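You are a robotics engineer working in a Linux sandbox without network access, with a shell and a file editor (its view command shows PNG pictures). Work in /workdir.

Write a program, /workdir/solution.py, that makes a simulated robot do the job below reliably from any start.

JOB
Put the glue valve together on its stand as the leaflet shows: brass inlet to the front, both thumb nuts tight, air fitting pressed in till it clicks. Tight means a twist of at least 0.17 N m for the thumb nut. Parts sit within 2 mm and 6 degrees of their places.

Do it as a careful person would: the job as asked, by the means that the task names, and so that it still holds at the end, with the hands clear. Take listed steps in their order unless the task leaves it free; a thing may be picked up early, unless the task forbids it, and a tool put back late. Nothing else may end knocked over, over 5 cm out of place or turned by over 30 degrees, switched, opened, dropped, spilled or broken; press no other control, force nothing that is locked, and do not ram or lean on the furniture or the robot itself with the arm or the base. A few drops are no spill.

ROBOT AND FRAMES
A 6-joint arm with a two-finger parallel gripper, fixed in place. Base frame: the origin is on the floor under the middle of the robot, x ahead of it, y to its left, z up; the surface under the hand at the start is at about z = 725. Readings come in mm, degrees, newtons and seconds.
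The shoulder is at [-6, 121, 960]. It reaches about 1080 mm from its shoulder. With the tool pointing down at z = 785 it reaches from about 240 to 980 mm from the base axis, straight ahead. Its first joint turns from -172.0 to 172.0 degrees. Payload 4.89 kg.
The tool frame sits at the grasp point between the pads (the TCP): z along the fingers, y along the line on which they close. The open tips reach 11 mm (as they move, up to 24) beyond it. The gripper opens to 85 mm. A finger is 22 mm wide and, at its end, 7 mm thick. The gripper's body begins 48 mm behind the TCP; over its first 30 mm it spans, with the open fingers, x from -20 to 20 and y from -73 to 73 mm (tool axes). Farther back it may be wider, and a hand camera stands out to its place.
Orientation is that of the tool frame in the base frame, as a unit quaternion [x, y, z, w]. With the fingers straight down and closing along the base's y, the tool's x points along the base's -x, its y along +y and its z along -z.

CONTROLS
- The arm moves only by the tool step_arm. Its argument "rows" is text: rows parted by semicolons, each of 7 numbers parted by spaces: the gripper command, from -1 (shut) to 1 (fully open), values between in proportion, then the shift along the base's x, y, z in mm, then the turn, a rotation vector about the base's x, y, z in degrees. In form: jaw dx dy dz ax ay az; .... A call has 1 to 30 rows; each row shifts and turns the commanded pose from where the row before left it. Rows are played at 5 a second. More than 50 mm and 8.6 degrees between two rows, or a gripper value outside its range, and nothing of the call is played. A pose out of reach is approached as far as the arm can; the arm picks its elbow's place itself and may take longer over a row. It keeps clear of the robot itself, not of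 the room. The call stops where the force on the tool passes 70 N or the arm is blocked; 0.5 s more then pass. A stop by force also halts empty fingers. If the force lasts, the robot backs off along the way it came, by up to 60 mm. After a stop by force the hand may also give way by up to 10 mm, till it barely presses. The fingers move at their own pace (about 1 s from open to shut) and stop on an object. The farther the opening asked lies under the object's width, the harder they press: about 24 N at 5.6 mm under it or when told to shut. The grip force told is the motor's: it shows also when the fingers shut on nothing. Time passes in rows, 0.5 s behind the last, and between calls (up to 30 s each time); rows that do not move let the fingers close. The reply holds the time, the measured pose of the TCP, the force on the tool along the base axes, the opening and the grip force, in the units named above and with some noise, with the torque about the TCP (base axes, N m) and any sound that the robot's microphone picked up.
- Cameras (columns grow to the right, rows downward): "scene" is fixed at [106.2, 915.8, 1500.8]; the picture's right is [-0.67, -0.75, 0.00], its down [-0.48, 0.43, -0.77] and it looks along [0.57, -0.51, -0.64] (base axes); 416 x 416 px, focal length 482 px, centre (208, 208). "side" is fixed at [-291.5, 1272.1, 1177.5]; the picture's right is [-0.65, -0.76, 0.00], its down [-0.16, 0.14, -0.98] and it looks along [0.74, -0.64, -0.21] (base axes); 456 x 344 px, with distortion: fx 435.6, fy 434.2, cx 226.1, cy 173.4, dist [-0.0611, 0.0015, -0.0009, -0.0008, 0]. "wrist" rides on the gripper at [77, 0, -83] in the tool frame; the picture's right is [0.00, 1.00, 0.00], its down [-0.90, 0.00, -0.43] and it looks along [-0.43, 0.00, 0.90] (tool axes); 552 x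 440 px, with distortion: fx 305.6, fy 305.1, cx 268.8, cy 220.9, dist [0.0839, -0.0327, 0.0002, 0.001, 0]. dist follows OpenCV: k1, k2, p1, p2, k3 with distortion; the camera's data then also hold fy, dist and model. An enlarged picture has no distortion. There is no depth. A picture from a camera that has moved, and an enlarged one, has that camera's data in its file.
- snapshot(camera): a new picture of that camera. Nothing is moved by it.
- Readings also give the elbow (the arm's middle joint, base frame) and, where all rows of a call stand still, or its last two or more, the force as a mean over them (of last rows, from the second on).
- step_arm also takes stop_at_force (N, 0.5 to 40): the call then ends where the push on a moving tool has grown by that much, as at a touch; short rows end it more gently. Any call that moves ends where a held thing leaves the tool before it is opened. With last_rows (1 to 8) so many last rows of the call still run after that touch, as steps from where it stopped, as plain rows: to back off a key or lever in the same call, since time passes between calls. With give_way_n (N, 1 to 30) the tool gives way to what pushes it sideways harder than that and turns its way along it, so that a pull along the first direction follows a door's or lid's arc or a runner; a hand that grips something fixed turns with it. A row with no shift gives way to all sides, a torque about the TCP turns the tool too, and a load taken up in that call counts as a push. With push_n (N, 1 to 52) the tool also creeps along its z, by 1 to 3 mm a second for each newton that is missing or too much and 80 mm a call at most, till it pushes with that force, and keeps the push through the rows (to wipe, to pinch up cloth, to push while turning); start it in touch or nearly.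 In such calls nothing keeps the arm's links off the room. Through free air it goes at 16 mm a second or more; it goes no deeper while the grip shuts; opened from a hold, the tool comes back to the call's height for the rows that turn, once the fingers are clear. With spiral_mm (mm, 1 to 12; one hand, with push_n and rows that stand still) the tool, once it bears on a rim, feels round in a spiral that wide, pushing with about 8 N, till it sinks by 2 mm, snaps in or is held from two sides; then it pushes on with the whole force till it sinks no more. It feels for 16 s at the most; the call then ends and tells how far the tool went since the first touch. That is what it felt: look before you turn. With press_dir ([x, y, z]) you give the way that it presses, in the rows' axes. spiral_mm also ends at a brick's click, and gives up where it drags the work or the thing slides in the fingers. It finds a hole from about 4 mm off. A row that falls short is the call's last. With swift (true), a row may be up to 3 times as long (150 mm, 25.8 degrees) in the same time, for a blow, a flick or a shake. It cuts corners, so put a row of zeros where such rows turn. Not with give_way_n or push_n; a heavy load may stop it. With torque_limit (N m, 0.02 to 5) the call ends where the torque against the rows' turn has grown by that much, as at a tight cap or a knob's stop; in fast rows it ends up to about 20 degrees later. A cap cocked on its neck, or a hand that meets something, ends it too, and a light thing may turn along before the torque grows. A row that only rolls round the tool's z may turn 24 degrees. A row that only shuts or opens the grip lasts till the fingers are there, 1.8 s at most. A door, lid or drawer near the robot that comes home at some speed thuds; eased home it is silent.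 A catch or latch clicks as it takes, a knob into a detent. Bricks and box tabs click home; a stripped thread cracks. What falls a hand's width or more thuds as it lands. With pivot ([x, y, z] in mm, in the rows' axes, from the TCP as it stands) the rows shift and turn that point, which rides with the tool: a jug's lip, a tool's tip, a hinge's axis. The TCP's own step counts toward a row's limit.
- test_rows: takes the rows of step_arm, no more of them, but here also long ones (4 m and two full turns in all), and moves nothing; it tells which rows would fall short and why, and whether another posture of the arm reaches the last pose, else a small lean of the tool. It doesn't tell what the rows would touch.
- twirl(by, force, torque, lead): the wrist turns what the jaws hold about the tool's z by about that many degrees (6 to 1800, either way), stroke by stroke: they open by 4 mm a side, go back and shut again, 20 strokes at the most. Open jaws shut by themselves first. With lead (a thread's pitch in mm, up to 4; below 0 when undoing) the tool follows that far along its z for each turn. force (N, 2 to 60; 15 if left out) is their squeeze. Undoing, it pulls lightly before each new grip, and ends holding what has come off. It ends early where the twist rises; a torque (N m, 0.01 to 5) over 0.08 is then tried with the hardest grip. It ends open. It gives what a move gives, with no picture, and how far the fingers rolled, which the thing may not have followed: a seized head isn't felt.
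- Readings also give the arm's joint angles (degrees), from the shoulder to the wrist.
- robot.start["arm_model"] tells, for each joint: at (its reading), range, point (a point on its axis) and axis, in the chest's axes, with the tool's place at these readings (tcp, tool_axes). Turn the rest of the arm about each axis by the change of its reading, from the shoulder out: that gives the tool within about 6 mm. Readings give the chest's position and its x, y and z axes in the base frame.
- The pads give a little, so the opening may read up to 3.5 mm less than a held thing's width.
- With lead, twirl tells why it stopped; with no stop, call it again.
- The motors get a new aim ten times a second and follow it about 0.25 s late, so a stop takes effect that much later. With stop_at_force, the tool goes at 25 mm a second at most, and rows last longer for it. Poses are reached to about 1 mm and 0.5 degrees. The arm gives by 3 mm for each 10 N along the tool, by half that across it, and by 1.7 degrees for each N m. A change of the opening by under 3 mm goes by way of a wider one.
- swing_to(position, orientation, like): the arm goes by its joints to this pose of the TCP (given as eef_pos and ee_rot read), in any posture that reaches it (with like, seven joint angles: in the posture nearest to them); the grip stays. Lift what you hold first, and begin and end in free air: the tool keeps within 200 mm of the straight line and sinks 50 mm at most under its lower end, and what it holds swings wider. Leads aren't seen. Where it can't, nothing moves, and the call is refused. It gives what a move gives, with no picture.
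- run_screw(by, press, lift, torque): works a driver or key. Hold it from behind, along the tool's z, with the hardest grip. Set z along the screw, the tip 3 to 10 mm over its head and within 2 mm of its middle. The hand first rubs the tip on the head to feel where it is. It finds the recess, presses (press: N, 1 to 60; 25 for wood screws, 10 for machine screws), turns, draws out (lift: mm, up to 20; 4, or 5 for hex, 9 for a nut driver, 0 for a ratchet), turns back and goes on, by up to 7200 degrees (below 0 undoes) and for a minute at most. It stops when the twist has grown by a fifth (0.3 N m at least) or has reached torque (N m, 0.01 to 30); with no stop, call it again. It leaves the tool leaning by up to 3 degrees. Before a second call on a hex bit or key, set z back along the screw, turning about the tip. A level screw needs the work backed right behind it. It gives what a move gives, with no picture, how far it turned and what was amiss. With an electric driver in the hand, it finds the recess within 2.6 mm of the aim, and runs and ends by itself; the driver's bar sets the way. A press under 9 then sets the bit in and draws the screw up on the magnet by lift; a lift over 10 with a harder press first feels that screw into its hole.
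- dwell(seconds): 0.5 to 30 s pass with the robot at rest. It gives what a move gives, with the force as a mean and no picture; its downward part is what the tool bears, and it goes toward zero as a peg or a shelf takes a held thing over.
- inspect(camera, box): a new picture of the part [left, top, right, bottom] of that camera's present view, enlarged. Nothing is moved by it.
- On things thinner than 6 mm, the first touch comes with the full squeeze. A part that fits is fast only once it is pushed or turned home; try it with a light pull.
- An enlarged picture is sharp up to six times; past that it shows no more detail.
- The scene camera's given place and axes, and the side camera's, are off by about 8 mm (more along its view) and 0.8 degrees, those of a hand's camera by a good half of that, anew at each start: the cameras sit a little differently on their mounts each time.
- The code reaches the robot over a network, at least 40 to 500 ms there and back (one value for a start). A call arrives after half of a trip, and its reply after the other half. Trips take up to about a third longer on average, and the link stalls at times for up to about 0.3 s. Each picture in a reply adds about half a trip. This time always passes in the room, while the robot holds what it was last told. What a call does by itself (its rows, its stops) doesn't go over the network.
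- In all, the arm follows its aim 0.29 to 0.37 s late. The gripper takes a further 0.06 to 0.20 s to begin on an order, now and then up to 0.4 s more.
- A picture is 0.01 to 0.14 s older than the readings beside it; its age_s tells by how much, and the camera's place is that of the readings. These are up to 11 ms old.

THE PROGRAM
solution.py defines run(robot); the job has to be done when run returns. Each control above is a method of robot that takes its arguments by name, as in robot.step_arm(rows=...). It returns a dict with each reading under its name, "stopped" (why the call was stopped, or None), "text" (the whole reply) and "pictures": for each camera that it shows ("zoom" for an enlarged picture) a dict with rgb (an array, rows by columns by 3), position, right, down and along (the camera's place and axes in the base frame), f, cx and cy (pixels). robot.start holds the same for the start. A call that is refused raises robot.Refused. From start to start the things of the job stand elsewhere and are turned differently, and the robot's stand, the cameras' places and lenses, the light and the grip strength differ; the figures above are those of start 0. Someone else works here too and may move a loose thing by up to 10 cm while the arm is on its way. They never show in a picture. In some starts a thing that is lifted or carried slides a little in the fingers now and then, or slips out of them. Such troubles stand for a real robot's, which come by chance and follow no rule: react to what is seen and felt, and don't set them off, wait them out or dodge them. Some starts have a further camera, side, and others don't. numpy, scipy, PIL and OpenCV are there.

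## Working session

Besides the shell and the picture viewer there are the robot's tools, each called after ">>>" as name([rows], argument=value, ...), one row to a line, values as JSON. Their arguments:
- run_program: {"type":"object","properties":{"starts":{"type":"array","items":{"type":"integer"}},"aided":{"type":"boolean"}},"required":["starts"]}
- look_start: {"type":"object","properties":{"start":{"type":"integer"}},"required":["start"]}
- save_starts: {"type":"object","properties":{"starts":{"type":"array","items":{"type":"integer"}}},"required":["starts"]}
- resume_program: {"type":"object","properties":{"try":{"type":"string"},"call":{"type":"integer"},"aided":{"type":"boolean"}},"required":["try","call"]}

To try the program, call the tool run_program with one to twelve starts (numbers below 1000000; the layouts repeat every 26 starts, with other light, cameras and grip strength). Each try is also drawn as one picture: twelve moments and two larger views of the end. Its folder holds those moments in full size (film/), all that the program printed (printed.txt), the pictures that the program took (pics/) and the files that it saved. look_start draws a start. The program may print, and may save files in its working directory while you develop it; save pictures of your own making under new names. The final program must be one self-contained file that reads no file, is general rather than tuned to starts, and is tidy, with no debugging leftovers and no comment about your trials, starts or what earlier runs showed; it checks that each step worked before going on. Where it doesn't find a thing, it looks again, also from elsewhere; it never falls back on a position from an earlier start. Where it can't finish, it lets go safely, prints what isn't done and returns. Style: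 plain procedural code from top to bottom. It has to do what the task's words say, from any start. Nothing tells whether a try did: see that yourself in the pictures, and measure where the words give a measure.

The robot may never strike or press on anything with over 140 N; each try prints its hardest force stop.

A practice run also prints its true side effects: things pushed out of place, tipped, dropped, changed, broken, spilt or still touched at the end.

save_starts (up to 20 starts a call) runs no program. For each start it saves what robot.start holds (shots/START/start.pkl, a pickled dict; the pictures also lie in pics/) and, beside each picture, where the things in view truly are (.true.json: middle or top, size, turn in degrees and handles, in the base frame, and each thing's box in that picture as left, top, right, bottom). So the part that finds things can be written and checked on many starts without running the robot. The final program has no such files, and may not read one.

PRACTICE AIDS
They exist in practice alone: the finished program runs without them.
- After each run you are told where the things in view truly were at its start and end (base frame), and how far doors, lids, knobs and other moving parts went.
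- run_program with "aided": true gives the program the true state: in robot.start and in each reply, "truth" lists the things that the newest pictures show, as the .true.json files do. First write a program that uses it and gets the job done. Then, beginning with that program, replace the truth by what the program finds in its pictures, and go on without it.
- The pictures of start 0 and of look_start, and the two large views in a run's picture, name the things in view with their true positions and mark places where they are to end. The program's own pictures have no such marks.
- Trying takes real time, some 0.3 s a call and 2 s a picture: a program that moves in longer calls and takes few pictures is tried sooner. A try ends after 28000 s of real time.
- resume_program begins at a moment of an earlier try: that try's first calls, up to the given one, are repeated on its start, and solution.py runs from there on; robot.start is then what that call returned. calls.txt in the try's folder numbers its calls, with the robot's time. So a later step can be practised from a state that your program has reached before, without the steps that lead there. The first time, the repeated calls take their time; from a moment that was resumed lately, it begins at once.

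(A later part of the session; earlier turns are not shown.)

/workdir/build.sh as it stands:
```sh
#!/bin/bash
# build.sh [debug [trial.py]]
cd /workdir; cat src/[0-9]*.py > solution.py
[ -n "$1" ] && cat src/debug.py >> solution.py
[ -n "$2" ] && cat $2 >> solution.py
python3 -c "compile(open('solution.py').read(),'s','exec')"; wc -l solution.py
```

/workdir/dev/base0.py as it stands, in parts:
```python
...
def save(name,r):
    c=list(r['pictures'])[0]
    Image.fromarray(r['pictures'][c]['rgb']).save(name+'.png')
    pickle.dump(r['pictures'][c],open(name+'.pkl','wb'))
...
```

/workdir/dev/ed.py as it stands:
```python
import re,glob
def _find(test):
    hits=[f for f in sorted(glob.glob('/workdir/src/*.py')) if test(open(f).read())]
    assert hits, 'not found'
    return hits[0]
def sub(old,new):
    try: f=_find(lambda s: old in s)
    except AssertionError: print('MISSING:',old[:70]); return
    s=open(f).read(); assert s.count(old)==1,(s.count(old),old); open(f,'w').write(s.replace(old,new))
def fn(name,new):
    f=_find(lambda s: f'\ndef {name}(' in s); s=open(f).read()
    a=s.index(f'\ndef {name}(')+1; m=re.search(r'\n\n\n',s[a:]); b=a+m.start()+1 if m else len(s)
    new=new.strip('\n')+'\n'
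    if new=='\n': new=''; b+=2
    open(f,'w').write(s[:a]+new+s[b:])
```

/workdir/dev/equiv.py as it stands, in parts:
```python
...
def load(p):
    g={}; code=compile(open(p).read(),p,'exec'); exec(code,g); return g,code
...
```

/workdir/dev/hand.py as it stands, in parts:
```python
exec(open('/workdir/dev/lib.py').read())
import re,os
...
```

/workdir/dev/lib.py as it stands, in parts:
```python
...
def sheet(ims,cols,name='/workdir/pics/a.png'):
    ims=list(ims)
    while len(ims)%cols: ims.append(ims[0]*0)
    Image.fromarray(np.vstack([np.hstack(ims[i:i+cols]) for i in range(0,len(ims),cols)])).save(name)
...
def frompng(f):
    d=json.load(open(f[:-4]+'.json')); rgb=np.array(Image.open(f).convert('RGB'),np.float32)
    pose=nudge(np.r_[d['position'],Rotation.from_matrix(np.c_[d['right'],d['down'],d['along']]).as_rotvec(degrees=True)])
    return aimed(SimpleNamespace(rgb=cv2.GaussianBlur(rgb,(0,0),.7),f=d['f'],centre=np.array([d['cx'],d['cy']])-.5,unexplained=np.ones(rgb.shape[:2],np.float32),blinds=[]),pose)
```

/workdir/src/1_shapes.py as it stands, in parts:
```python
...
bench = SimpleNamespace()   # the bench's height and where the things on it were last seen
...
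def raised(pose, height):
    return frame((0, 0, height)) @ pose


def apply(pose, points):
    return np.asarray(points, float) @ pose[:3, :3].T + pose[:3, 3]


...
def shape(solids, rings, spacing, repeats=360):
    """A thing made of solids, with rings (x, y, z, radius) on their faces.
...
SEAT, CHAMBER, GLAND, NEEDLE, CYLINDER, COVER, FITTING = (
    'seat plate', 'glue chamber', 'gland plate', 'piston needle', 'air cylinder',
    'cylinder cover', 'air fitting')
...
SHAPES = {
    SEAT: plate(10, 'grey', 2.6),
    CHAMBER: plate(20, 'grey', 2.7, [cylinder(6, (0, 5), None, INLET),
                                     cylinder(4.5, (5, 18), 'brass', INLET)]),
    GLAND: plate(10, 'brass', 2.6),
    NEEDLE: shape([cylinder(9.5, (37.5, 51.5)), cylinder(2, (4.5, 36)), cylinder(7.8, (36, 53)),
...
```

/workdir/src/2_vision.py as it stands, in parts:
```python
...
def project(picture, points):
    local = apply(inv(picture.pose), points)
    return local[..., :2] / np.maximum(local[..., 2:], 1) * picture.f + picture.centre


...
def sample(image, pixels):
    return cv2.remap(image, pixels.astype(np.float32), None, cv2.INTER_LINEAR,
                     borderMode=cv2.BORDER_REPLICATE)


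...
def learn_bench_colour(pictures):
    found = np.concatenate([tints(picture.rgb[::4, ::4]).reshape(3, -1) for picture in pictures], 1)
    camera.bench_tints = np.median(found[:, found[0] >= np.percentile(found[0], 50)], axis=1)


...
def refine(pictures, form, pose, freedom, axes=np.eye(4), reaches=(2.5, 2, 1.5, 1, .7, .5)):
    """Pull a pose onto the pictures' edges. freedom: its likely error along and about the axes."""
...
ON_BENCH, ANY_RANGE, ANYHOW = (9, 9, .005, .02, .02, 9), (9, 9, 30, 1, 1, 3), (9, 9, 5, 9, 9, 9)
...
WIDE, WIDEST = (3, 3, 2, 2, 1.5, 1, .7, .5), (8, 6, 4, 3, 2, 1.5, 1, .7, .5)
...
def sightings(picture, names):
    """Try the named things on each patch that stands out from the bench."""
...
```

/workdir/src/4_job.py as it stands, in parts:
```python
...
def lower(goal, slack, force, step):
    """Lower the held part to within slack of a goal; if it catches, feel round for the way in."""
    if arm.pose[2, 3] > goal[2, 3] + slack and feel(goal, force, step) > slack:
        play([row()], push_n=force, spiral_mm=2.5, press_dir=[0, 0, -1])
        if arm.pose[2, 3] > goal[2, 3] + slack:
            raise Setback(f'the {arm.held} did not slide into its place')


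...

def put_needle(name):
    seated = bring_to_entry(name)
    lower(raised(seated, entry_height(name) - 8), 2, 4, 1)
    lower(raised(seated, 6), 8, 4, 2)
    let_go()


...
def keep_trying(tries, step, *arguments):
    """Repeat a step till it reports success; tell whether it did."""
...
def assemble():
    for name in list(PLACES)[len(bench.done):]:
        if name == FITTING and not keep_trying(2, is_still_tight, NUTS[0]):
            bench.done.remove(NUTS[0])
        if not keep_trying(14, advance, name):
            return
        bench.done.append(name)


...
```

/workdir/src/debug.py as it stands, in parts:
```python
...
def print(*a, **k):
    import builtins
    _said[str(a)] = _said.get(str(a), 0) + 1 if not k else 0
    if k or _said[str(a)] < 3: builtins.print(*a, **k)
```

>>> run_program(starts=[105300,105655])

```text
start 105300: the program ran to its end; ended at 1244 s after 465 calls; force stops 0; side effects: none; picture: runs/058_start105300/film.png
truly, at the start (base frame, mm): seat plate middle [651.0, 517.0, 730.0], turned 46.0 degrees; glue chamber middle [816.0, 680.0, 735.0], turned 109.0 degrees; gland plate middle [744.0, 506.0, 730.0], turned 89.0 degrees; air cylinder middle [543.0, 177.0, 736.0], turned -99.0 degrees; cylinder cover middle [550.0, 462.0, 730.0], turned 153.0 degrees; piston needle middle [775.0, 354.0, 734.0], turned -109.0 degrees; thumb nut middle [638.0, 665.0, 733.0], turned -37.0 degrees; thumb nut middle [475.0, 475.0, 733.0], turned -33.0 degrees; air fitting middle [710.0, 250.0, 774.0], turned 0.0 degrees
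truly, at the end (base frame, mm): seat plate middle [670.0, 391.0, 766.0], turned 91.0 degrees; glue chamber middle [662.0, 390.0, 781.0], turned -90.0 degrees; gland plate middle [670.0, 391.0, 796.0], turned 90.0 degrees; air cylinder middle [670.0, 391.0, 812.0], turned -90.0 degrees; cylinder cover middle [670.0, 390.0, 828.0], turned -90.0 degrees; piston needle middle [670.0, 390.0, 791.0], turned 166.0 degrees; thumb nut middle [670.0, 364.0, 841.0], turned -90.0 degrees; thumb nut middle [670.0, 416.0, 841.0], turned -83.0 degrees; air fitting middle [670.0, 390.0, 842.0], turned 75.0 degrees; leaflet middle [938.0, 393.0, 858.0], turned -89.0 degrees
Setback: the gland plate has moved.
The valve is put together.

start 105655: the program ran to its end; ended at 1175 s after 525 calls; force stops 0; side effects: none; picture: runs/058_start105655/film.png
truly, at the start (base frame, mm): seat plate middle [658.0, 322.0, 730.0], turned -85.0 degrees; glue chamber middle [918.0, 376.0, 735.0], turned 137.0 degrees; gland plate middle [666.0, 499.0, 730.0], turned 41.0 degrees; air cylinder middle [921.0, 186.0, 736.0], turned 50.0 degrees; cylinder cover middle [708.0, 155.0, 730.0], turned 167.0 degrees; piston needle middle [816.0, 468.0, 751.0], turned 158.0 degrees; thumb nut middle [893.0, 618.0, 733.0], turned 177.0 degrees; thumb nut middle [679.0, 580.0, 733.0], turned 122.0 degrees; air fitting middle [860.0, 250.0, 774.0], turned 0.0 degrees
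truly, at the end (base frame, mm): seat plate middle [821.0, 389.0, 766.0], turned -90.0 degrees; glue chamber middle [811.0, 390.0, 781.0], turned -90.0 degrees; gland plate middle [820.0, 389.0, 796.0], turned 90.0 degrees; air cylinder middle [820.0, 389.0, 812.0], turned 90.0 degrees; cylinder cover middle [819.0, 389.0, 828.0], turned -90.0 degrees; piston needle middle [820.0, 390.0, 791.0], turned -58.0 degrees; thumb nut middle [820.0, 364.0, 841.0], turned 147.0 degrees; thumb nut middle [820.0, 416.0, 841.0], turned 72.0 degrees; air fitting middle [819.0, 389.0, 842.0], turned 75.0 degrees; leaflet middle [1091.0, 403.0, 858.0], turned -89.0 degrees
Setback: the gland plate left the fingers.
Setback: the piston needle left the fingers.
Setback: the piston needle left the fingers.
The valve is put together.
```

```bash
cd /workdir && cat > dev/seq.py <<'EOF'
import glob,json,sys,numpy as np,cv2
from PIL import Image
run,a,b=sys.argv[1],int(sys.argv[2]),int(sys.argv[3]); cols=int(sys.argv[4]) if len(sys.argv)>4 else 6; W=1320//cols
ims=[]
for f in sorted(glob.glob(f'runs/{run}/pics/*zoom.png')):
    k=int(f.split('/')[-1].split('_')[0])
    if a<=k<=b:
        im=np.array(Image.open(f).convert('RGB').resize((W,W*4//5))); cv2.putText(im,str(k),(2,14),0,.5,(255,255,0)); ims.append(im)
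while len(ims)%cols: ims.append(ims[0]*0)
Image.fromarray(np.vstack([np.hstack(ims[i:i+cols]) for i in range(0,len(ims),cols)])).save('pics/a.png'); print(len(ims))
EOF
python3 dev/seq.py 057_start732929 175 375 7
```

```text
35
```

View /workdir/pics/a.png

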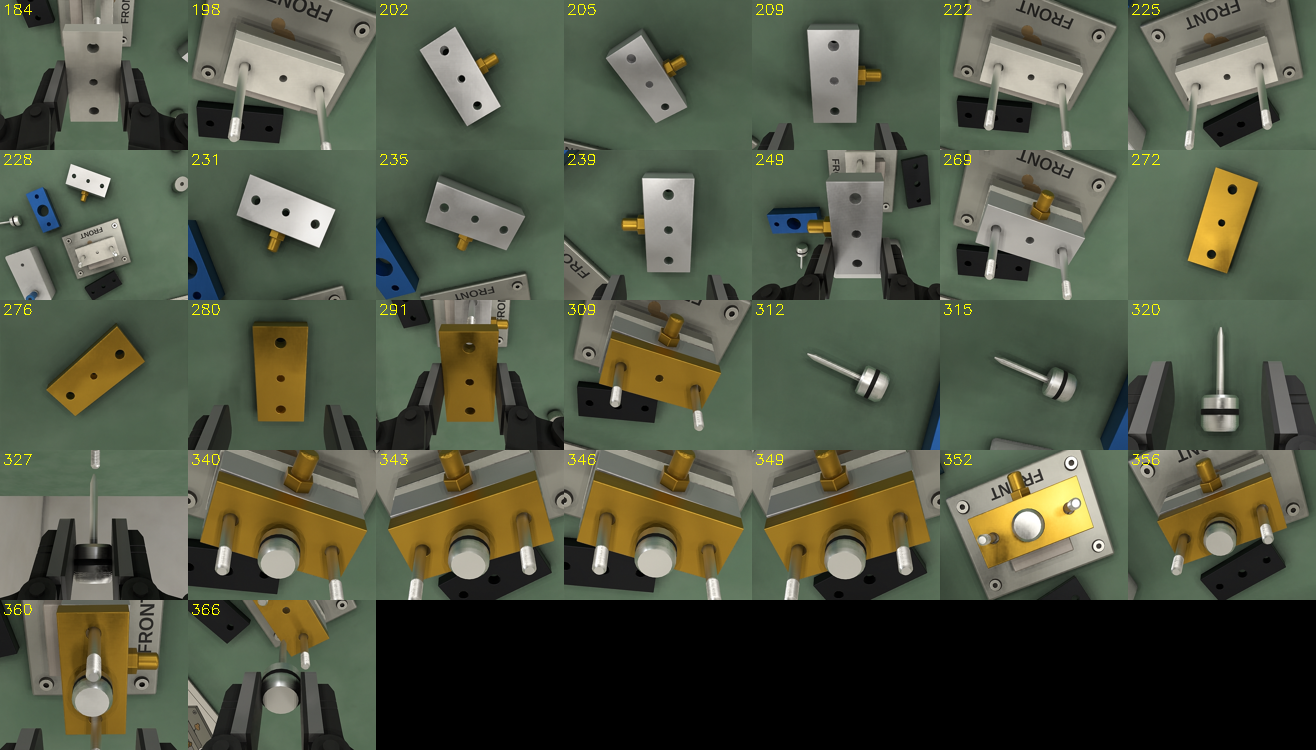

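```bash
cd /workdir && cat > dev/faces.py <<'EOF'
exec(open('/workdir/dev/lib.py').read())
bench.at={};bench.done=[];bench.fallen=set()
R='runs/057_start732929/pics/%03d_zoom.png'
learn_bench_colour([frompng(R%k) for k in (202,272,312)])
ims=[];hp=[]
for k in (202,205,209,231,235,239):
    p=frompng(R%k); s,_,pose=max(sightings(p,[CHAMBER]),key=lambda a:a[0])
    s,pose=refine([p],SHAPES[CHAMBER],pose,ANY_RANGE,reaches=WIDEST)
    x,y=np.meshgrid(np.arange(-18,18,.17),np.arange(-38,38,.17))
    im=sample(p.rgb,project(p,apply(pose,np.dstack([x,y,0*x+20]))))
    g=np.log(im.mean(2)+8); h=cv2.GaussianBlur(g,(0,0),3)-cv2.GaussianBlur(g,(0,0),14)
    print(k,round(s,2))
    ims.append(im.clip(0,255).astype(np.uint8)); hp.append(np.repeat((128+h*4000).clip(0,255).astype(np.uint8)[...,None],3,2))
sheet(ims+hp,6)
EOF
python3 dev/faces.py; ls pics | head -40; python3 -c "
import json;d=json.load(open('shots/3007/pics/000_scene.true.json'));print(json.dumps(d)[:900])"
```

```text
202 0.89
205 0.87
209 0.88
231 0.91
235 0.91
239 0.92
a.png
b.png
m_scene0.png
m_scene1.png
m_scene2.png
m_wrist0.png
m_wrist1.png
m_wrist2.png
{"time_s": 0.0, "things": [{"name": "seat plate", "centre": [658.0, 322.0, 730.0], "size": [74.0, 34.0, 10.0], "yaw": -85.0, "tilt": 0, "foot_top_z": [725.0, 735.0], "box": [227, 222, 252, 251]}, {"name": "glue chamber", "centre": [918.0, 376.0, 735.0], "size": [74.0, 52.0, 20.0], "yaw": 137.0, "tilt": 0, "foot_top_z": [725.0, 745.0], "box": [123, 198, 148, 227]}, {"name": "gland plate", "centre": [666.0, 499.0, 730.0], "size": [74.0, 34.0, 10.0], "yaw": 41.0, "tilt": 0, "foot_top_z": [725.0, 735.0], "box": [183, 281, 221, 304]}, {"name": "air cylinder", "centre": [921.0, 186.0, 736.0], "size": [74.0, 34.0, 22.0], "yaw": 50.0, "tilt": 0, "foot_top_z": [725.0, 747.0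], "box": [156, 157, 187, 177]}, {"name": "cylinder cover", "centre": [708.0, 155.0, 730.0], "size": [74.0, 34.0, 10.0], "yaw": 167.0, "tilt": 0, "foot_top_z": [725.0, 735.0], "box": [233, 175, 264, 197]}, {"name": "piston need
```

View /workdir/pics/a.png

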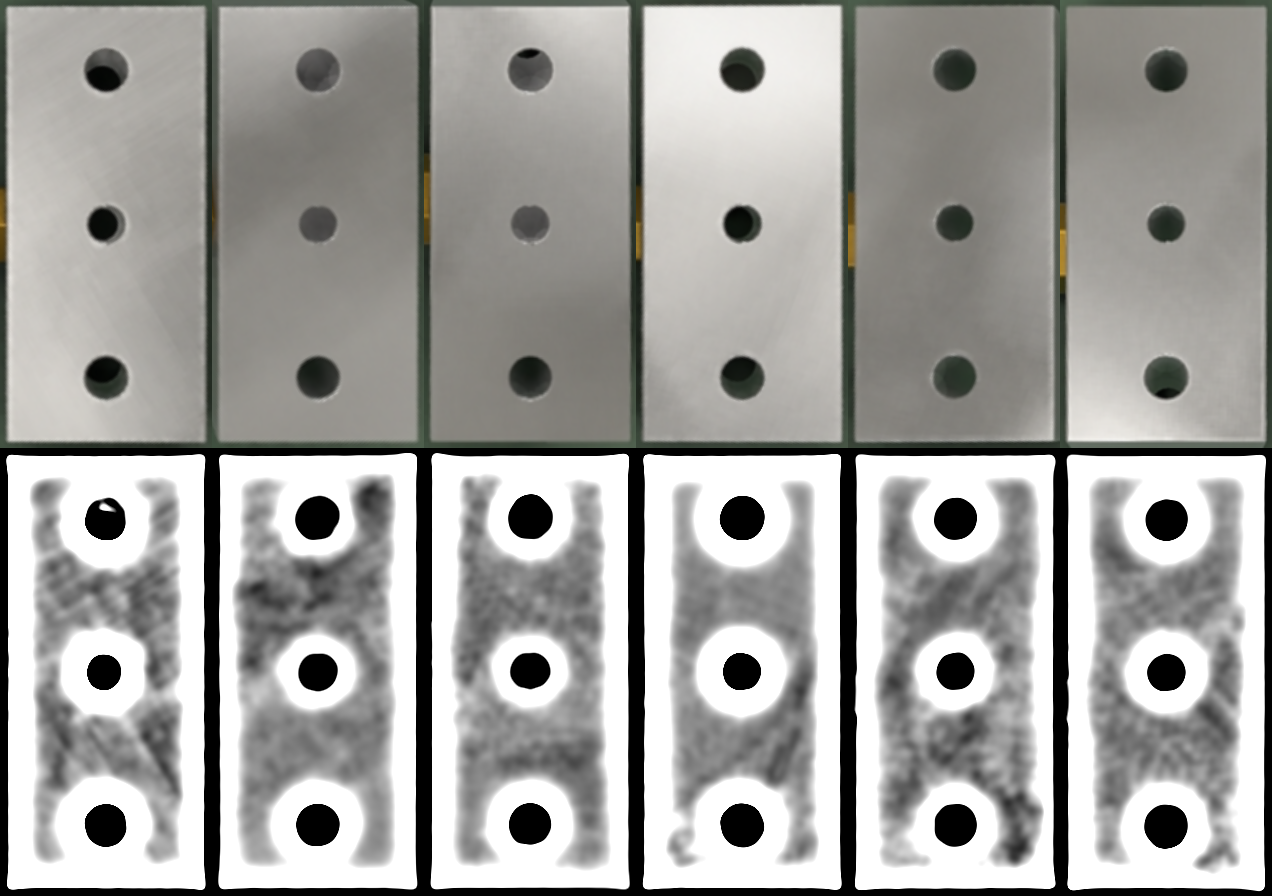

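```bash
cd /workdir && python3 dev/seq.py 057_start211953 270 375 5; sed -n 255,335p runs/057_start211953/calls.txt | awk '{printf "%s:%s%s ", $1,$2,substr($4,1,1)}'
```

```text
15
255:502.6s 256:506.1s 257:507.9s 258:510.3s 259:514.4s 260:518.6s 261:519.8s 262:520.3i 263:522.3s 264:526.6s 265:527.9s 266:529.7s 267:531.8s 268:534.0s 269:536.3s 270:537.5s 271:538.0i 272:540.6s 273:541.9s 274:542.4i 275:545.2s 276:548.3s 277:549.6s 278:550.0i 279:551.7s 280:553.2s 281:556.9s 282:558.2s 283:560.2s 284:562.7s 285:568.1s 286:569.3s 287:569.9i 288:573.1s 289:574.5s 290:576.0s 291:579.2s 292:582.1s 293:583.4s 294:601.0s 295:603.6s 296:605.1s 297:606.4s 298:606.8i 299:610.0s 300:611.5s 301:613.0s 302:614.4s 303:615.8s 304:617.2s 305:618.6s 306:620.1s 307:623.4s 308:626.1s 309:627.4s 310:645.0s 311:647.7s 312:652.0s 313:653.6s 314:655.4s 315:656.7s 316:657.2i 317:659.3s 318:663.1s 319:664.3s 320:666.2s 321:668.2s 322:670.5s 323:673.0s 324:674.4s 325:674.8i 326:677.6s 327:678.9s 328:679.4i 329:682.2s 330:685.3s 331:686.5s 332:687.0i 333:688.7s 334:692.1s 335:694.2s 
```

View /workdir/pics/a.png

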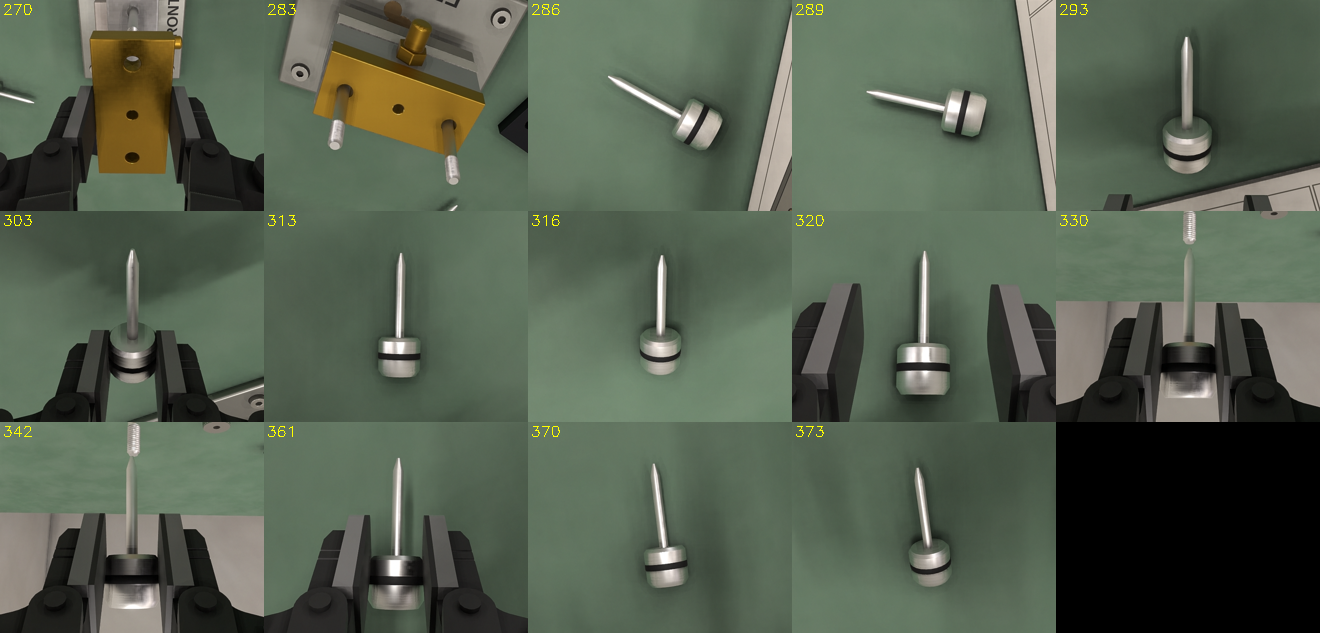

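```bash
cd /workdir && cat > solution.py <<'EOF'
import numpy as np
from PIL import Image
def run(robot):
    s=robot.start
    print({k:s[k] for k in ('eef_pos','ee_rot','contact_force','ft_torque','finger_gap')})
    ims=[]
    for cam in ('scene','side','wrist'):
        try: r=robot.snapshot(camera=cam)
        except Exception as e: print(e); continue
        p=r['pictures'][cam]; d=np.array([770,290,825])-p['position']
        z=d@p['along']; u,v=p['cx']+p['f']*(d@p['right'])/z,p['cy']+p['f']*(d@p['down'])/z; h=max(70*p['f']/z,25)
        H,W=np.shape(p['rgb'])[:2]
        r2=robot.inspect(camera=cam,box=[int(max(u-h,0)),int(max(v-h,0)),int(min(u+h,W)),int(min(v+h,H))])
        ims.append(np.array(Image.fromarray(np.asarray(r2['pictures']['zoom']['rgb'],np.uint8)).resize((440,440))))
        for t in r.get('truth') or []:
            if cam=='wrist' and t['name'] in ('piston needle','gland plate','glue chamber','seat plate'): print({k:t[k] for k in t if k!='box'})
    Image.fromarray(np.hstack(ims)).save('look.png')
EOF
```

```text
(no output)
```

>>> resume_program(try="057_start211953", call=293, aided=true)

```text
start 211953: the program ran to its end; ended at 588 s after 6 calls; force stops 0; side effects: valve gland is still touched; valve needle is still touched; picture: runs/059_start211953/film.png
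truly, at the start (base frame, mm): seat plate middle [869.0, 263.0, 730.0], turned 166.0 degrees; glue chamber middle [543.0, 370.0, 735.0], turned 102.0 degrees; gland plate middle [795.0, 654.0, 730.0], turned 65.0 degrees; air cylinder middle [851.0, 56.0, 736.0], turned -44.0 degrees; cylinder cover middle [797.0, 413.0, 730.0], turned -106.0 degrees; piston needle middle [897.0, 367.0, 734.0], turned 71.0 degrees; thumb nut middle [609.0, 560.0, 733.0], turned -164.0 degrees; thumb nut middle [692.0, 484.0, 733.0], turned 156.0 degrees; air fitting middle [810.0, 150.0, 774.0], turned 0.0 degrees
truly, at the end (base frame, mm): seat plate middle [770.0, 291.0, 766.0], turned 90.0 degrees; glue chamber middle [761.0, 290.0, 781.0], turned -90.0 degrees; gland plate middle [770.0, 291.0, 796.0], turned 90.0 degrees; air cylinder middle [851.0, 56.0, 736.0], turned -44.0 degrees; cylinder cover middle [797.0, 413.0, 730.0], turned -106.0 degrees; piston needle middle [770.0, 291.0, 805.0], turned 156.0 degrees; thumb nut middle [609.0, 560.0, 733.0], turned -164.0 degrees; thumb nut middle [692.0, 484.0, 733.0], turned 156.0 degrees; air fitting middle [810.0, 150.0, 774.0], turned 0.0 degrees; leaflet middle [1041.0, 302.0, 858.0], turned -91.0 degrees
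{'eef_pos': [769.9, 270.2, 825.8], 'ee_rot': [0.657, -0.651, -0.271, -0.268], 'contact_force': [-0.8, 0.5, 0.7], 'ft_torque': [-0.02, 0.01, 0.02], 'finger_gap': 18.9}
{'name': 'seat plate', 'centre': [770.0, 291.0, 766.0], 'size': [74.0, 34.0, 10.0], 'yaw': 90.0, 'tilt': 0, 'foot_top_z': [761.0, 771.0]}
{'name': 'glue chamber', 'centre': [761.0, 290.0, 781.0], 'size': [74.0, 52.0, 20.0], 'yaw': -90.0, 'tilt': 0, 'foot_top_z': [771.0, 791.0]}
{'name': 'gland plate', 'centre': [770.0, 291.0, 796.0], 'size': [74.0, 34.0, 10.0], 'yaw': 90.0, 'tilt': 0, 'foot_top_z': [791.0, 801.0]}
{'name': 'piston needle', 'centre': [770.0, 291.0, 805.0], 'size': [19.0, 19.0, 53.0], 'yaw': 156.0, 'tilt': 1, 'foot_top_z': [778.0, 832.0]}
```

```bash
cd /workdir && cp solution.py trials/peek_standalone.py && cp bak/solution_056.py solution.py; cp $(ls -d runs/*211953 | tail -1)/look.png pics/a.png
```

```text
(no output)
```

View /workdir/pics/a.png

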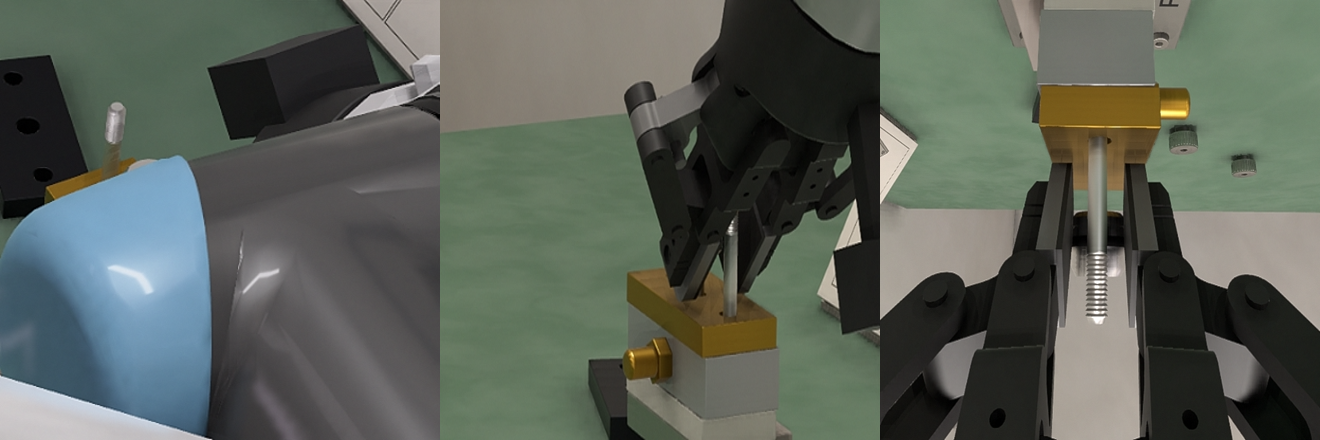

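```bash
cd /workdir && python3 - <<'EOF'
import glob,re,json
out=[]
for f in sorted(glob.glob('runs/*/log.txt')):
    if f<'runs/034': continue
    L=open(f).read().split('\n')
    for i,l in enumerate(L):
        if l.startswith('> put_needle'):
            prev=None;k=0
            for m in L[i+1:i+40]:
                if m.startswith('> '): break
                g=re.match(r'\s+#\d+ step_ \d+x d\[(.*?)\] (.*?)-> (\[.*?\])',m)
                if not g: continue
                z=json.loads(g[3])[2]
                if 'stop_at_force' in g[2]:
                    k+=1
                    if k==2: out.append(round(z-(prev+float(g[1].split()[-1]))+6,1))
                prev=z
print(sorted(out))
EOF
python3 dev/seq.py 057_start427885 385 650 9
```

```text
[5.2, 5.6, 6.1, 6.2, 6.3, 6.5, 6.5, 6.8, 6.9, 6.9, 6.9, 7.0, 7.1, 8.2, 11.2, 11.4, 20.7]
54
```

View /workdir/pics/a.png

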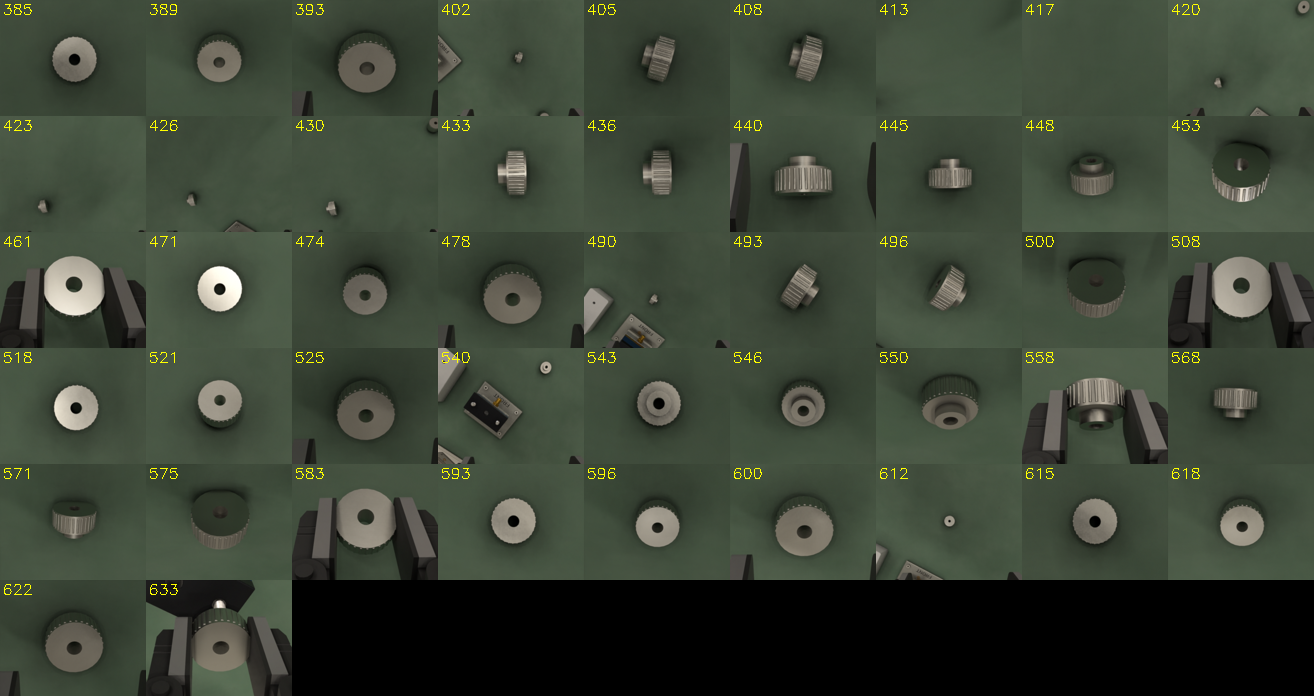

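```bash
cd /workdir && python3 - <<'EOF'
exec(open('dev/ed.py').read())
sub('''def put_needle(name):
''','''def put_needle(name):
    """Guide the needle in as far as the fingers allow; it slides the last bit by itself."""
''')
sub("lower(raised(seated, 6), 8, 4, 2)","lower(raised(seated, 6), 12, 4, 2)")
sub("keep_trying(14, advance, name)","keep_trying(24, advance, name)")
EOF
./build.sh && cp solution.py bak/solution_060.py && cp -r src bak/src_h; python3 -c "
import random
random.seed(60)
l=list(range(26)); random.shuffle(l)
print([random.randrange(4000,38000)*26+k for k in l]); print(l)"
```

```text
1610 solution.py
[977091, 186336, 288545, 618380, 358842, 138923, 477121, 605824, 516597, 571636, 216404, 483092, 322497, 540657, 451273, 437556, 311923, 956368, 646556, 945401, 729255, 745402, 253088, 267870, 161121, 146285]
[11, 20, 23, 22, 16, 5, 21, 24, 3, 0, 6, 12, 19, 13, 17, 2, 1, 10, 14, 15, 7, 8, 4, 18, 25, 9]
```

>>> run_program(starts=[977091,186336,288545,618380,311923,138923,477121,605824,516597,322497,540657,451273])

```text
start 977091: the program ran to its end; ended at 1146 s after 452 calls; force stops 0; side effects: none; picture: runs/060_start977091/film.png
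truly, at the start (base frame, mm): seat plate middle [603.0, 407.0, 730.0], turned 139.0 degrees; glue chamber middle [579.0, 732.0, 735.0], turned -88.0 degrees; gland plate middle [844.0, 385.0, 730.0], turned 97.0 degrees; air cylinder middle [657.0, 272.0, 736.0], turned -43.0 degrees; cylinder cover middle [777.0, 145.0, 730.0], turned -34.0 degrees; piston needle middle [859.0, 21.0, 734.0], turned -35.0 degrees; thumb nut middle [826.0, 531.0, 733.0], turned -12.0 degrees; thumb nut middle [788.0, 472.0, 733.0], turned -17.0 degrees; air fitting middle [810.0, 250.0, 774.0], turned 0.0 degrees
truly, at the end (base frame, mm): seat plate middle [770.0, 390.0, 766.0], turned -90.0 degrees; glue chamber middle [761.0, 390.0, 781.0], turned -90.0 degrees; gland plate middle [770.0, 390.0, 796.0], turned 90.0 degrees; air cylinder middle [770.0, 390.0, 812.0], turned 90.0 degrees; cylinder cover middle [771.0, 390.0, 828.0], turned 90.0 degrees; piston needle middle [770.0, 390.0, 791.0], turned 180.0 degrees; thumb nut middle [770.0, 364.0, 841.0], turned -61.0 degrees; thumb nut middle [770.0, 416.0, 841.0], turned -64.0 degrees; air fitting middle [771.0, 390.0, 842.0], turned 75.0 degrees; leaflet middle [1032.0, 381.0, 858.0], turned -89.0 degrees
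The valve is put together.

start 186336: the program ran to its end; ended at 1110 s after 457 calls; force stops 0; side effects: none; picture: runs/060_start186336/film.png
truly, at the start (base frame, mm): seat plate middle [526.0, 450.0, 730.0], turned 49.0 degrees; glue chamber middle [716.0, 613.0, 735.0], turned -74.0 degrees; gland plate middle [723.0, 361.0, 730.0], turned 72.0 degrees; air cylinder middle [717.0, 7.0, 736.0], turned -33.0 degrees; cylinder cover middle [595.0, 244.0, 730.0], turned -84.0 degrees; piston needle middle [513.0, 252.0, 734.0], turned -123.0 degrees; thumb nut middle [699.0, 514.0, 733.0], turned -64.0 degrees; thumb nut middle [678.0, 432.0, 733.0], turned 1.0 degrees; air fitting middle [760.0, 100.0, 774.0], turned 0.0 degrees
truly, at the end (base frame, mm): seat plate middle [720.0, 240.0, 766.0], turned 91.0 degrees; glue chamber middle [711.0, 239.0, 781.0], turned -90.0 degrees; gland plate middle [719.0, 241.0, 796.0], turned 90.0 degrees; air cylinder middle [720.0, 240.0, 812.0], turned 90.0 degrees; cylinder cover middle [720.0, 239.0, 828.0], turned -90.0 degrees; piston needle middle [720.0, 240.0, 791.0], turned 179.0 degrees; thumb nut middle [720.0, 266.0, 841.0], turned -102.0 degrees; thumb nut middle [720.0, 214.0, 841.0], turned -41.0 degrees; air fitting middle [720.0, 239.0, 842.0], turned 86.0 degrees; leaflet middle [975.0, 289.0, 858.0], turned -87.0 degrees
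Setback: the gland plate has moved.
The valve is put together.

start 288545: the program ran to its end; ended at 1135 s after 476 calls; force stops 0; side effects: none; picture: runs/060_start288545/film.png
truly, at the start (base frame, mm): seat plate middle [646.0, 341.0, 730.0], turned 150.0 degrees; glue chamber middle [784.0, 666.0, 735.0], turned 26.0 degrees; gland plate middle [564.0, 673.0, 730.0], turned 131.0 degrees; air cylinder middle [846.0, 322.0, 736.0], turned -93.0 degrees; cylinder cover middle [728.0, 80.0, 730.0], turned 142.0 degrees; piston needle middle [727.0, 159.0, 734.0], turned 115.0 degrees; thumb nut middle [796.0, 584.0, 733.0], turned -21.0 degrees; thumb nut middle [571.0, 496.0, 733.0], turned -36.0 degrees; air fitting middle [810.0, 250.0, 774.0], turned 0.0 degrees
truly, at the end (base frame, mm): seat plate middle [771.0, 391.0, 766.0], turned -90.0 degrees; glue chamber middle [761.0, 390.0, 781.0], turned -90.0 degrees; gland plate middle [770.0, 390.0, 796.0], turned 90.0 degrees; air cylinder middle [769.0, 389.0, 812.0], turned -90.0 degrees; cylinder cover middle [770.0, 390.0, 828.0], turned -90.0 degrees; piston needle middle [770.0, 390.0, 791.0], turned 169.0 degrees; thumb nut middle [770.0, 416.0, 841.0], turned -82.0 degrees; thumb nut middle [770.0, 364.0, 841.0], turned -85.0 degrees; air fitting middle [770.0, 390.0, 842.0], turned 75.0 degrees; leaflet middle [1000.0, 436.0, 858.0], turned -87.0 degrees
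The valve is put together.

start 618380: the program ran to its end; ended at 1338 s after 574 calls; force stops 0; side effects: none; picture: runs/060_start618380/film.png
truly, at the start (base frame, mm): seat plate middle [651.0, 214.0, 730.0], turned 82.0 degrees; glue chamber middle [924.0, 469.0, 735.0], turned -90.0 degrees; gland plate middle [779.0, 458.0, 730.0], turned 20.0 degrees; air cylinder middle [913.0, -34.0, 736.0], turned 94.0 degrees; cylinder cover middle [699.0, 19.0, 730.0], turned 163.0 degrees; piston needle middle [790.0, 223.0, 740.0], turned 167.0 degrees; thumb nut middle [698.0, 539.0, 733.0], turned 118.0 degrees; thumb nut middle [840.0, 383.0, 733.0], turned -138.0 degrees; air fitting middle [860.0, 100.0, 774.0], turned 0.0 degrees
truly, at the end (base frame, mm): seat plate middle [819.0, 239.0, 766.0], turned 90.0 degrees; glue chamber middle [812.0, 240.0, 781.0], turned -90.0 degrees; gland plate middle [819.0, 240.0, 796.0], turned 90.0 degrees; air cylinder middle [913.0, -34.0, 736.0], turned 94.0 degrees; cylinder cover middle [699.0, 19.0, 730.0], turned 163.0 degrees; piston needle middle [790.0, 223.0, 740.0], turned 167.0 degrees; thumb nut middle [698.0, 539.0, 733.0], turned 118.0 degrees; thumb nut middle [840.0, 383.0, 733.0], turned -138.0 degrees; air fitting middle [860.0, 100.0, 774.0], turned 0.0 degrees
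Setback: the piston needle has moved.
Setback: the piston needle was not found.
Not done: piston needle, air cylinder, cylinder cover, first thumb nut, second thumb nut, air fitting.

start 311923: the program ran to its end; ended at 1254 s after 538 calls; force stops 0; side effects: none; picture: runs/060_start311923/film.png
truly, at the start (base frame, mm): seat plate middle [869.0, 263.0, 730.0], turned 166.0 degrees; glue chamber middle [543.0, 370.0, 735.0], turned 102.0 degrees; gland plate middle [795.0, 654.0, 730.0], turned 65.0 degrees; air cylinder middle [851.0, 56.0, 736.0], turned -44.0 degrees; cylinder cover middle [797.0, 413.0, 730.0], turned -106.0 degrees; piston needle middle [897.0, 367.0, 734.0], turned 71.0 degrees; thumb nut middle [609.0, 560.0, 733.0], turned -164.0 degrees; thumb nut middle [692.0, 484.0, 733.0], turned 156.0 degrees; air fitting middle [810.0, 150.0, 774.0], turned 0.0 degrees
truly, at the end (base frame, mm): seat plate middle [770.0, 290.0, 766.0], turned 90.0 degrees; glue chamber middle [760.0, 290.0, 781.0], turned -90.0 degrees; gland plate middle [770.0, 290.0, 796.0], turned 90.0 degrees; air cylinder middle [770.0, 289.0, 812.0], turned 90.0 degrees; cylinder cover middle [770.0, 290.0, 828.0], turned 90.0 degrees; piston needle middle [770.0, 290.0, 791.0], turned 169.0 degrees; thumb nut middle [770.0, 264.0, 841.0], turned 146.0 degrees; thumb nut middle [770.0, 316.0, 841.0], turned 112.0 degrees; air fitting middle [770.0, 290.0, 842.0], turned 90.0 degrees; leaflet middle [1041.0, 302.0, 858.0], turned -91.0 degrees
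Setback: the glue chamber left the fingers.
Setback: the glue chamber left the fingers.
Setback: the gland plate left the fingers.
Setback: the gland plate left the fingers.
The valve is put together.

start 138923: the program ran to its end; ended at 1087 s after 465 calls; force stops 0; side effects: none; picture: runs/060_start138923/film.png
truly, at the start (base frame, mm): seat plate middle [766.0, 567.0, 730.0], turned -140.0 degrees; glue chamber middle [464.0, 695.0, 735.0], turned -141.0 degrees; gland plate middle [631.0, 530.0, 730.0], turned -59.0 degrees; air cylinder middle [742.0, 179.0, 736.0], turned -20.0 degrees; cylinder cover middle [580.0, 397.0, 730.0], turned -1.0 degrees; piston needle middle [502.0, 167.0, 734.0], turned -157.0 degrees; thumb nut middle [587.0, 757.0, 733.0], turned -84.0 degrees; thumb nut middle [729.0, 664.0, 733.0], turned 44.0 degrees; air fitting middle [760.0, 300.0, 774.0], turned 0.0 degrees
truly, at the end (base frame, mm): seat plate middle [721.0, 441.0, 766.0], turned -90.0 degrees; glue chamber middle [711.0, 441.0, 781.0], turned -90.0 degrees; gland plate middle [720.0, 441.0, 796.0], turned -90.0 degrees; air cylinder middle [721.0, 440.0, 812.0], turned 90.0 degrees; cylinder cover middle [720.0, 440.0, 828.0], turned 90.0 degrees; piston needle middle [720.0, 440.0, 791.0], turned 179.0 degrees; thumb nut middle [720.0, 414.0, 841.0], turned -163.0 degrees; thumb nut middle [720.0, 466.0, 841.0], turned 7.0 degrees; air fitting middle [720.0, 440.0, 842.0], turned 75.0 degrees; leaflet middle [989.0, 440.0, 858.0], turned -90.0 degrees
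The valve is put together.

start 477121: the program ran to its end; ended at 1127 s after 431 calls; force stops 0; side effects: none; picture: runs/060_start477121/film.png
truly, at the start (base frame, mm): seat plate middle [537.0, 658.0, 730.0], turned 42.0 degrees; glue chamber middle [656.0, 429.0, 735.0], turned 81.0 degrees; gland plate middle [789.0, 406.0, 730.0], turned -50.0 degrees; air cylinder middle [818.0, 49.0, 736.0], turned 135.0 degrees; cylinder cover middle [543.0, 423.0, 730.0], turned -93.0 degrees; piston needle middle [579.0, 203.0, 734.0], turned -172.0 degrees; thumb nut middle [736.0, 551.0, 733.0], turned 40.0 degrees; thumb nut middle [529.0, 549.0, 733.0], turned 18.0 degrees; air fitting middle [760.0, 200.0, 774.0], turned 0.0 degrees
truly, at the end (base frame, mm): seat plate middle [719.0, 340.0, 766.0], turned 90.0 degrees; glue chamber middle [711.0, 341.0, 781.0], turned -90.0 degrees; gland plate middle [719.0, 340.0, 796.0], turned 90.0 degrees; air cylinder middle [720.0, 341.0, 812.0], turned -90.0 degrees; cylinder cover middle [720.0, 340.0, 828.0], turned -90.0 degrees; piston needle middle [719.0, 340.0, 791.0], turned 180.0 degrees; thumb nut middle [720.0, 314.0, 841.0], turned -5.0 degrees; thumb nut middle [720.0, 366.0, 841.0], turned -29.0 degrees; air fitting middle [720.0, 340.0, 842.0], turned 86.0 degrees; leaflet middle [960.0, 477.0, 858.0], turned -90.0 degrees
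The valve is put together.

start 605824: the program ran to its end; ended at 1150 s after 482 calls; force stops 0; side effects: none; picture: runs/060_start605824/film.png
truly, at the start (base frame, mm): seat plate middle [678.0, 690.0, 730.0], turned -19.0 degrees; glue chamber middle [792.0, 403.0, 735.0], turned -48.0 degrees; gland plate middle [727.0, 182.0, 730.0], turned 41.0 degrees; air cylinder middle [995.0, 19.0, 736.0], turned 176.0 degrees; cylinder cover middle [751.0, 63.0, 730.0], turned -22.0 degrees; piston needle middle [883.0, 60.0, 734.0], turned -31.0 degrees; thumb nut middle [622.0, 507.0, 733.0], turned 7.0 degrees; thumb nut middle [755.0, 520.0, 733.0], turned -140.0 degrees; air fitting middle [860.0, 150.0, 774.0], turned 0.0 degrees
truly, at the end (base frame, mm): seat plate middle [821.0, 290.0, 766.0], turned 90.0 degrees; glue chamber middle [811.0, 290.0, 781.0], turned -89.0 degrees; gland plate middle [820.0, 291.0, 796.0], turned 90.0 degrees; air cylinder middle [820.0, 289.0, 812.0], turned -90.0 degrees; cylinder cover middle [821.0, 290.0, 828.0], turned 90.0 degrees; piston needle middle [820.0, 290.0, 791.0], turned 16.0 degrees; thumb nut middle [820.0, 316.0, 841.0], turned -39.0 degrees; thumb nut middle [820.0, 264.0, 841.0], turned 172.0 degrees; air fitting middle [821.0, 290.0, 842.0], turned 83.0 degrees; leaflet middle [1059.0, 390.0, 858.0], turned -94.0 degrees
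Setback: the piston needle left the fingers.
Setback: the first thumb nut left the fingers.
The valve is put together.

start 516597: the program ran to its end; ended at 1195 s after 513 calls; force stops 0; side effects: none; picture: runs/060_start516597/film.png
truly, at the start (base frame, mm): seat plate middle [771.0, 408.0, 730.0], turned 168.0 degrees; glue chamber middle [725.0, 584.0, 735.0], turned 132.0 degrees; gland plate middle [516.0, 836.0, 730.0], turned 112.0 degrees; air cylinder middle [752.0, 224.0, 736.0], turned 23.0 degrees; cylinder cover middle [424.0, 353.0, 730.0], turned 86.0 degrees; piston needle middle [638.0, 214.0, 734.0], turned 128.0 degrees; thumb nut middle [553.0, 757.0, 733.0], turned 18.0 degrees; thumb nut middle [520.0, 571.0, 733.0], turned 47.0 degrees; air fitting middle [710.0, 300.0, 774.0], turned 0.0 degrees
truly, at the end (base frame, mm): seat plate middle [669.0, 440.0, 766.0], turned 90.0 degrees; glue chamber middle [661.0, 441.0, 781.0], turned -90.0 degrees; gland plate middle [669.0, 441.0, 796.0], turned 90.0 degrees; air cylinder middle [671.0, 439.0, 812.0], turned 90.0 degrees; cylinder cover middle [669.0, 439.0, 828.0], turned 90.0 degrees; piston needle middle [670.0, 440.0, 791.0], turned -170.0 degrees; thumb nut middle [670.0, 414.0, 841.0], turned -30.0 degrees; thumb nut middle [670.0, 466.0, 841.0], turned -12.0 degrees; air fitting middle [669.0, 439.0, 842.0], turned 75.0 degrees; leaflet middle [933.0, 395.0, 858.0], turned -88.0 degrees
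Setback: the first thumb nut left the fingers.
The valve is put together.

start 322497: the program ran to its end; ended at 1195 s after 444 calls; force stops 0; side effects: none; picture: runs/060_start322497/film.png
truly, at the start (base frame, mm): seat plate middle [825.0, 326.0, 730.0], turned -3.0 degrees; glue chamber middle [857.0, 660.0, 735.0], turned 141.0 degrees; gland plate middle [751.0, 562.0, 730.0], turned -32.0 degrees; air cylinder middle [568.0, 215.0, 736.0], turned 67.0 degrees; cylinder cover middle [562.0, 419.0, 730.0], turned -72.0 degrees; piston needle middle [671.0, 338.0, 740.0], turned 112.0 degrees; thumb nut middle [553.0, 625.0, 733.0], turned -11.0 degrees; thumb nut middle [675.0, 635.0, 733.0], turned -30.0 degrees; air fitting middle [760.0, 250.0, 774.0], turned 0.0 degrees
truly, at the end (base frame, mm): seat plate middle [720.0, 390.0, 766.0], turned 90.0 degrees; glue chamber middle [711.0, 390.0, 781.0], turned -90.0 degrees; gland plate middle [721.0, 390.0, 796.0], turned 90.0 degrees; air cylinder middle [720.0, 390.0, 812.0], turned 90.0 degrees; cylinder cover middle [720.0, 390.0, 828.0], turned -90.0 degrees; piston needle middle [720.0, 390.0, 791.0], turned 168.0 degrees; thumb nut middle [720.0, 416.0, 841.0], turned -60.0 degrees; thumb nut middle [720.0, 364.0, 841.0], turned -84.0 degrees; air fitting middle [720.0, 390.0, 842.0], turned 75.0 degrees; leaflet middle [989.0, 390.0, 858.0], turned -90.0 degrees
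The valve is put together.

start 540657: the program ran to its end; ended at 1078 s after 433 calls; force stops 0; side effects: none; picture: runs/060_start540657/film.png
truly, at the start (base frame, mm): seat plate middle [638.0, 264.0, 730.0], turned -24.0 degrees; glue chamber middle [914.0, 429.0, 735.0], turned 117.0 degrees; gland plate middle [653.0, 386.0, 730.0], turned 141.0 degrees; air cylinder middle [873.0, 42.0, 736.0], turned -63.0 degrees; cylinder cover middle [521.0, 235.0, 730.0], turned 150.0 degrees; piston needle middle [948.0, 322.0, 735.0], turned 178.0 degrees; thumb nut middle [663.0, 611.0, 733.0], turned -29.0 degrees; thumb nut middle [725.0, 447.0, 733.0], turned 110.0 degrees; air fitting middle [860.0, 200.0, 774.0], turned 0.0 degrees
truly, at the end (base frame, mm): seat plate middle [821.0, 341.0, 766.0], turned 90.0 degrees; glue chamber middle [812.0, 340.0, 781.0], turned -90.0 degrees; gland plate middle [820.0, 341.0, 796.0], turned -90.0 degrees; air cylinder middle [820.0, 340.0, 812.0], turned 90.0 degrees; cylinder cover middle [819.0, 340.0, 828.0], turned -90.0 degrees; piston needle middle [820.0, 341.0, 791.0], turned -12.0 degrees; thumb nut middle [820.0, 314.0, 841.0], turned -83.0 degrees; thumb nut middle [820.0, 366.0, 841.0], turned 72.0 degrees; air fitting middle [819.0, 340.0, 842.0], turned 91.0 degrees; leaflet middle [1082.0, 321.0, 858.0], turned -88.0 degrees
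The valve is put together.

start 451273: the program ran to its end; ended at 1374 s after 515 calls; force stops 0; side effects: none; picture: runs/060_start451273/film.png
truly, at the start (base frame, mm): seat plate middle [658.0, 322.0, 730.0], turned -85.0 degrees; glue chamber middle [918.0, 376.0, 735.0], turned 137.0 degrees; gland plate middle [666.0, 499.0, 730.0], turned 41.0 degrees; air cylinder middle [921.0, 186.0, 736.0], turned 50.0 degrees; cylinder cover middle [708.0, 155.0, 730.0], turned 167.0 degrees; piston needle middle [816.0, 468.0, 751.0], turned 158.0 degrees; thumb nut middle [893.0, 618.0, 733.0], turned 177.0 degrees; thumb nut middle [679.0, 580.0, 733.0], turned 122.0 degrees; air fitting middle [860.0, 250.0, 774.0], turned 0.0 degrees
truly, at the end (base frame, mm): seat plate middle [819.0, 389.0, 766.0], turned -90.0 degrees; glue chamber middle [811.0, 390.0, 781.0], turned -90.0 degrees; gland plate middle [820.0, 391.0, 796.0], turned 90.0 degrees; air cylinder middle [820.0, 391.0, 812.0], turned 90.0 degrees; cylinder cover middle [820.0, 390.0, 828.0], turned -90.0 degrees; piston needle middle [820.0, 390.0, 791.0], turned -122.0 degrees; thumb nut middle [820.0, 364.0, 841.0], turned -87.0 degrees; thumb nut middle [820.0, 416.0, 841.0], turned 79.0 degrees; air fitting middle [820.0, 390.0, 842.0], turned 78.0 degrees; leaflet middle [1091.0, 403.0, 858.0], turned -89.0 degrees
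Setback: the glue chamber has moved.
Setback: the second thumb nut left the fingers.
Setback: the second thumb nut left the fingers.
The valve is put together.
```

```bash
cd /workdir && ls runs/060_start618380/pics | grep zoom.png | sed 's/_zoom.png//' | tail -n +48 | tr '\n' ' '; python3 dev/seq.py 060_start618380 195 300 6
```

```text
210 223 226 229 233 244 259 262 265 268 272 275 278 282 285 288 292 295 298 302 305 308 311 315 318 321 324 327 330 333 337 340 343 346 349 353 356 359 362 366 369 372 375 379 383 387 390 393 396 400 403 406 409 413 416 419 422 425 428 432 435 438 441 444 447 450 454 457 460 463 466 469 472 475 478 481 485 488 491 494 497 500 504 507 510 513 516 519 522 525 528 532 535 538 541 544 547 550 553 556 559 563 566 569 572 575 578 581 585 588 591 594 597 600 603 606 609 612 615 618 622 625 628 631 24
```

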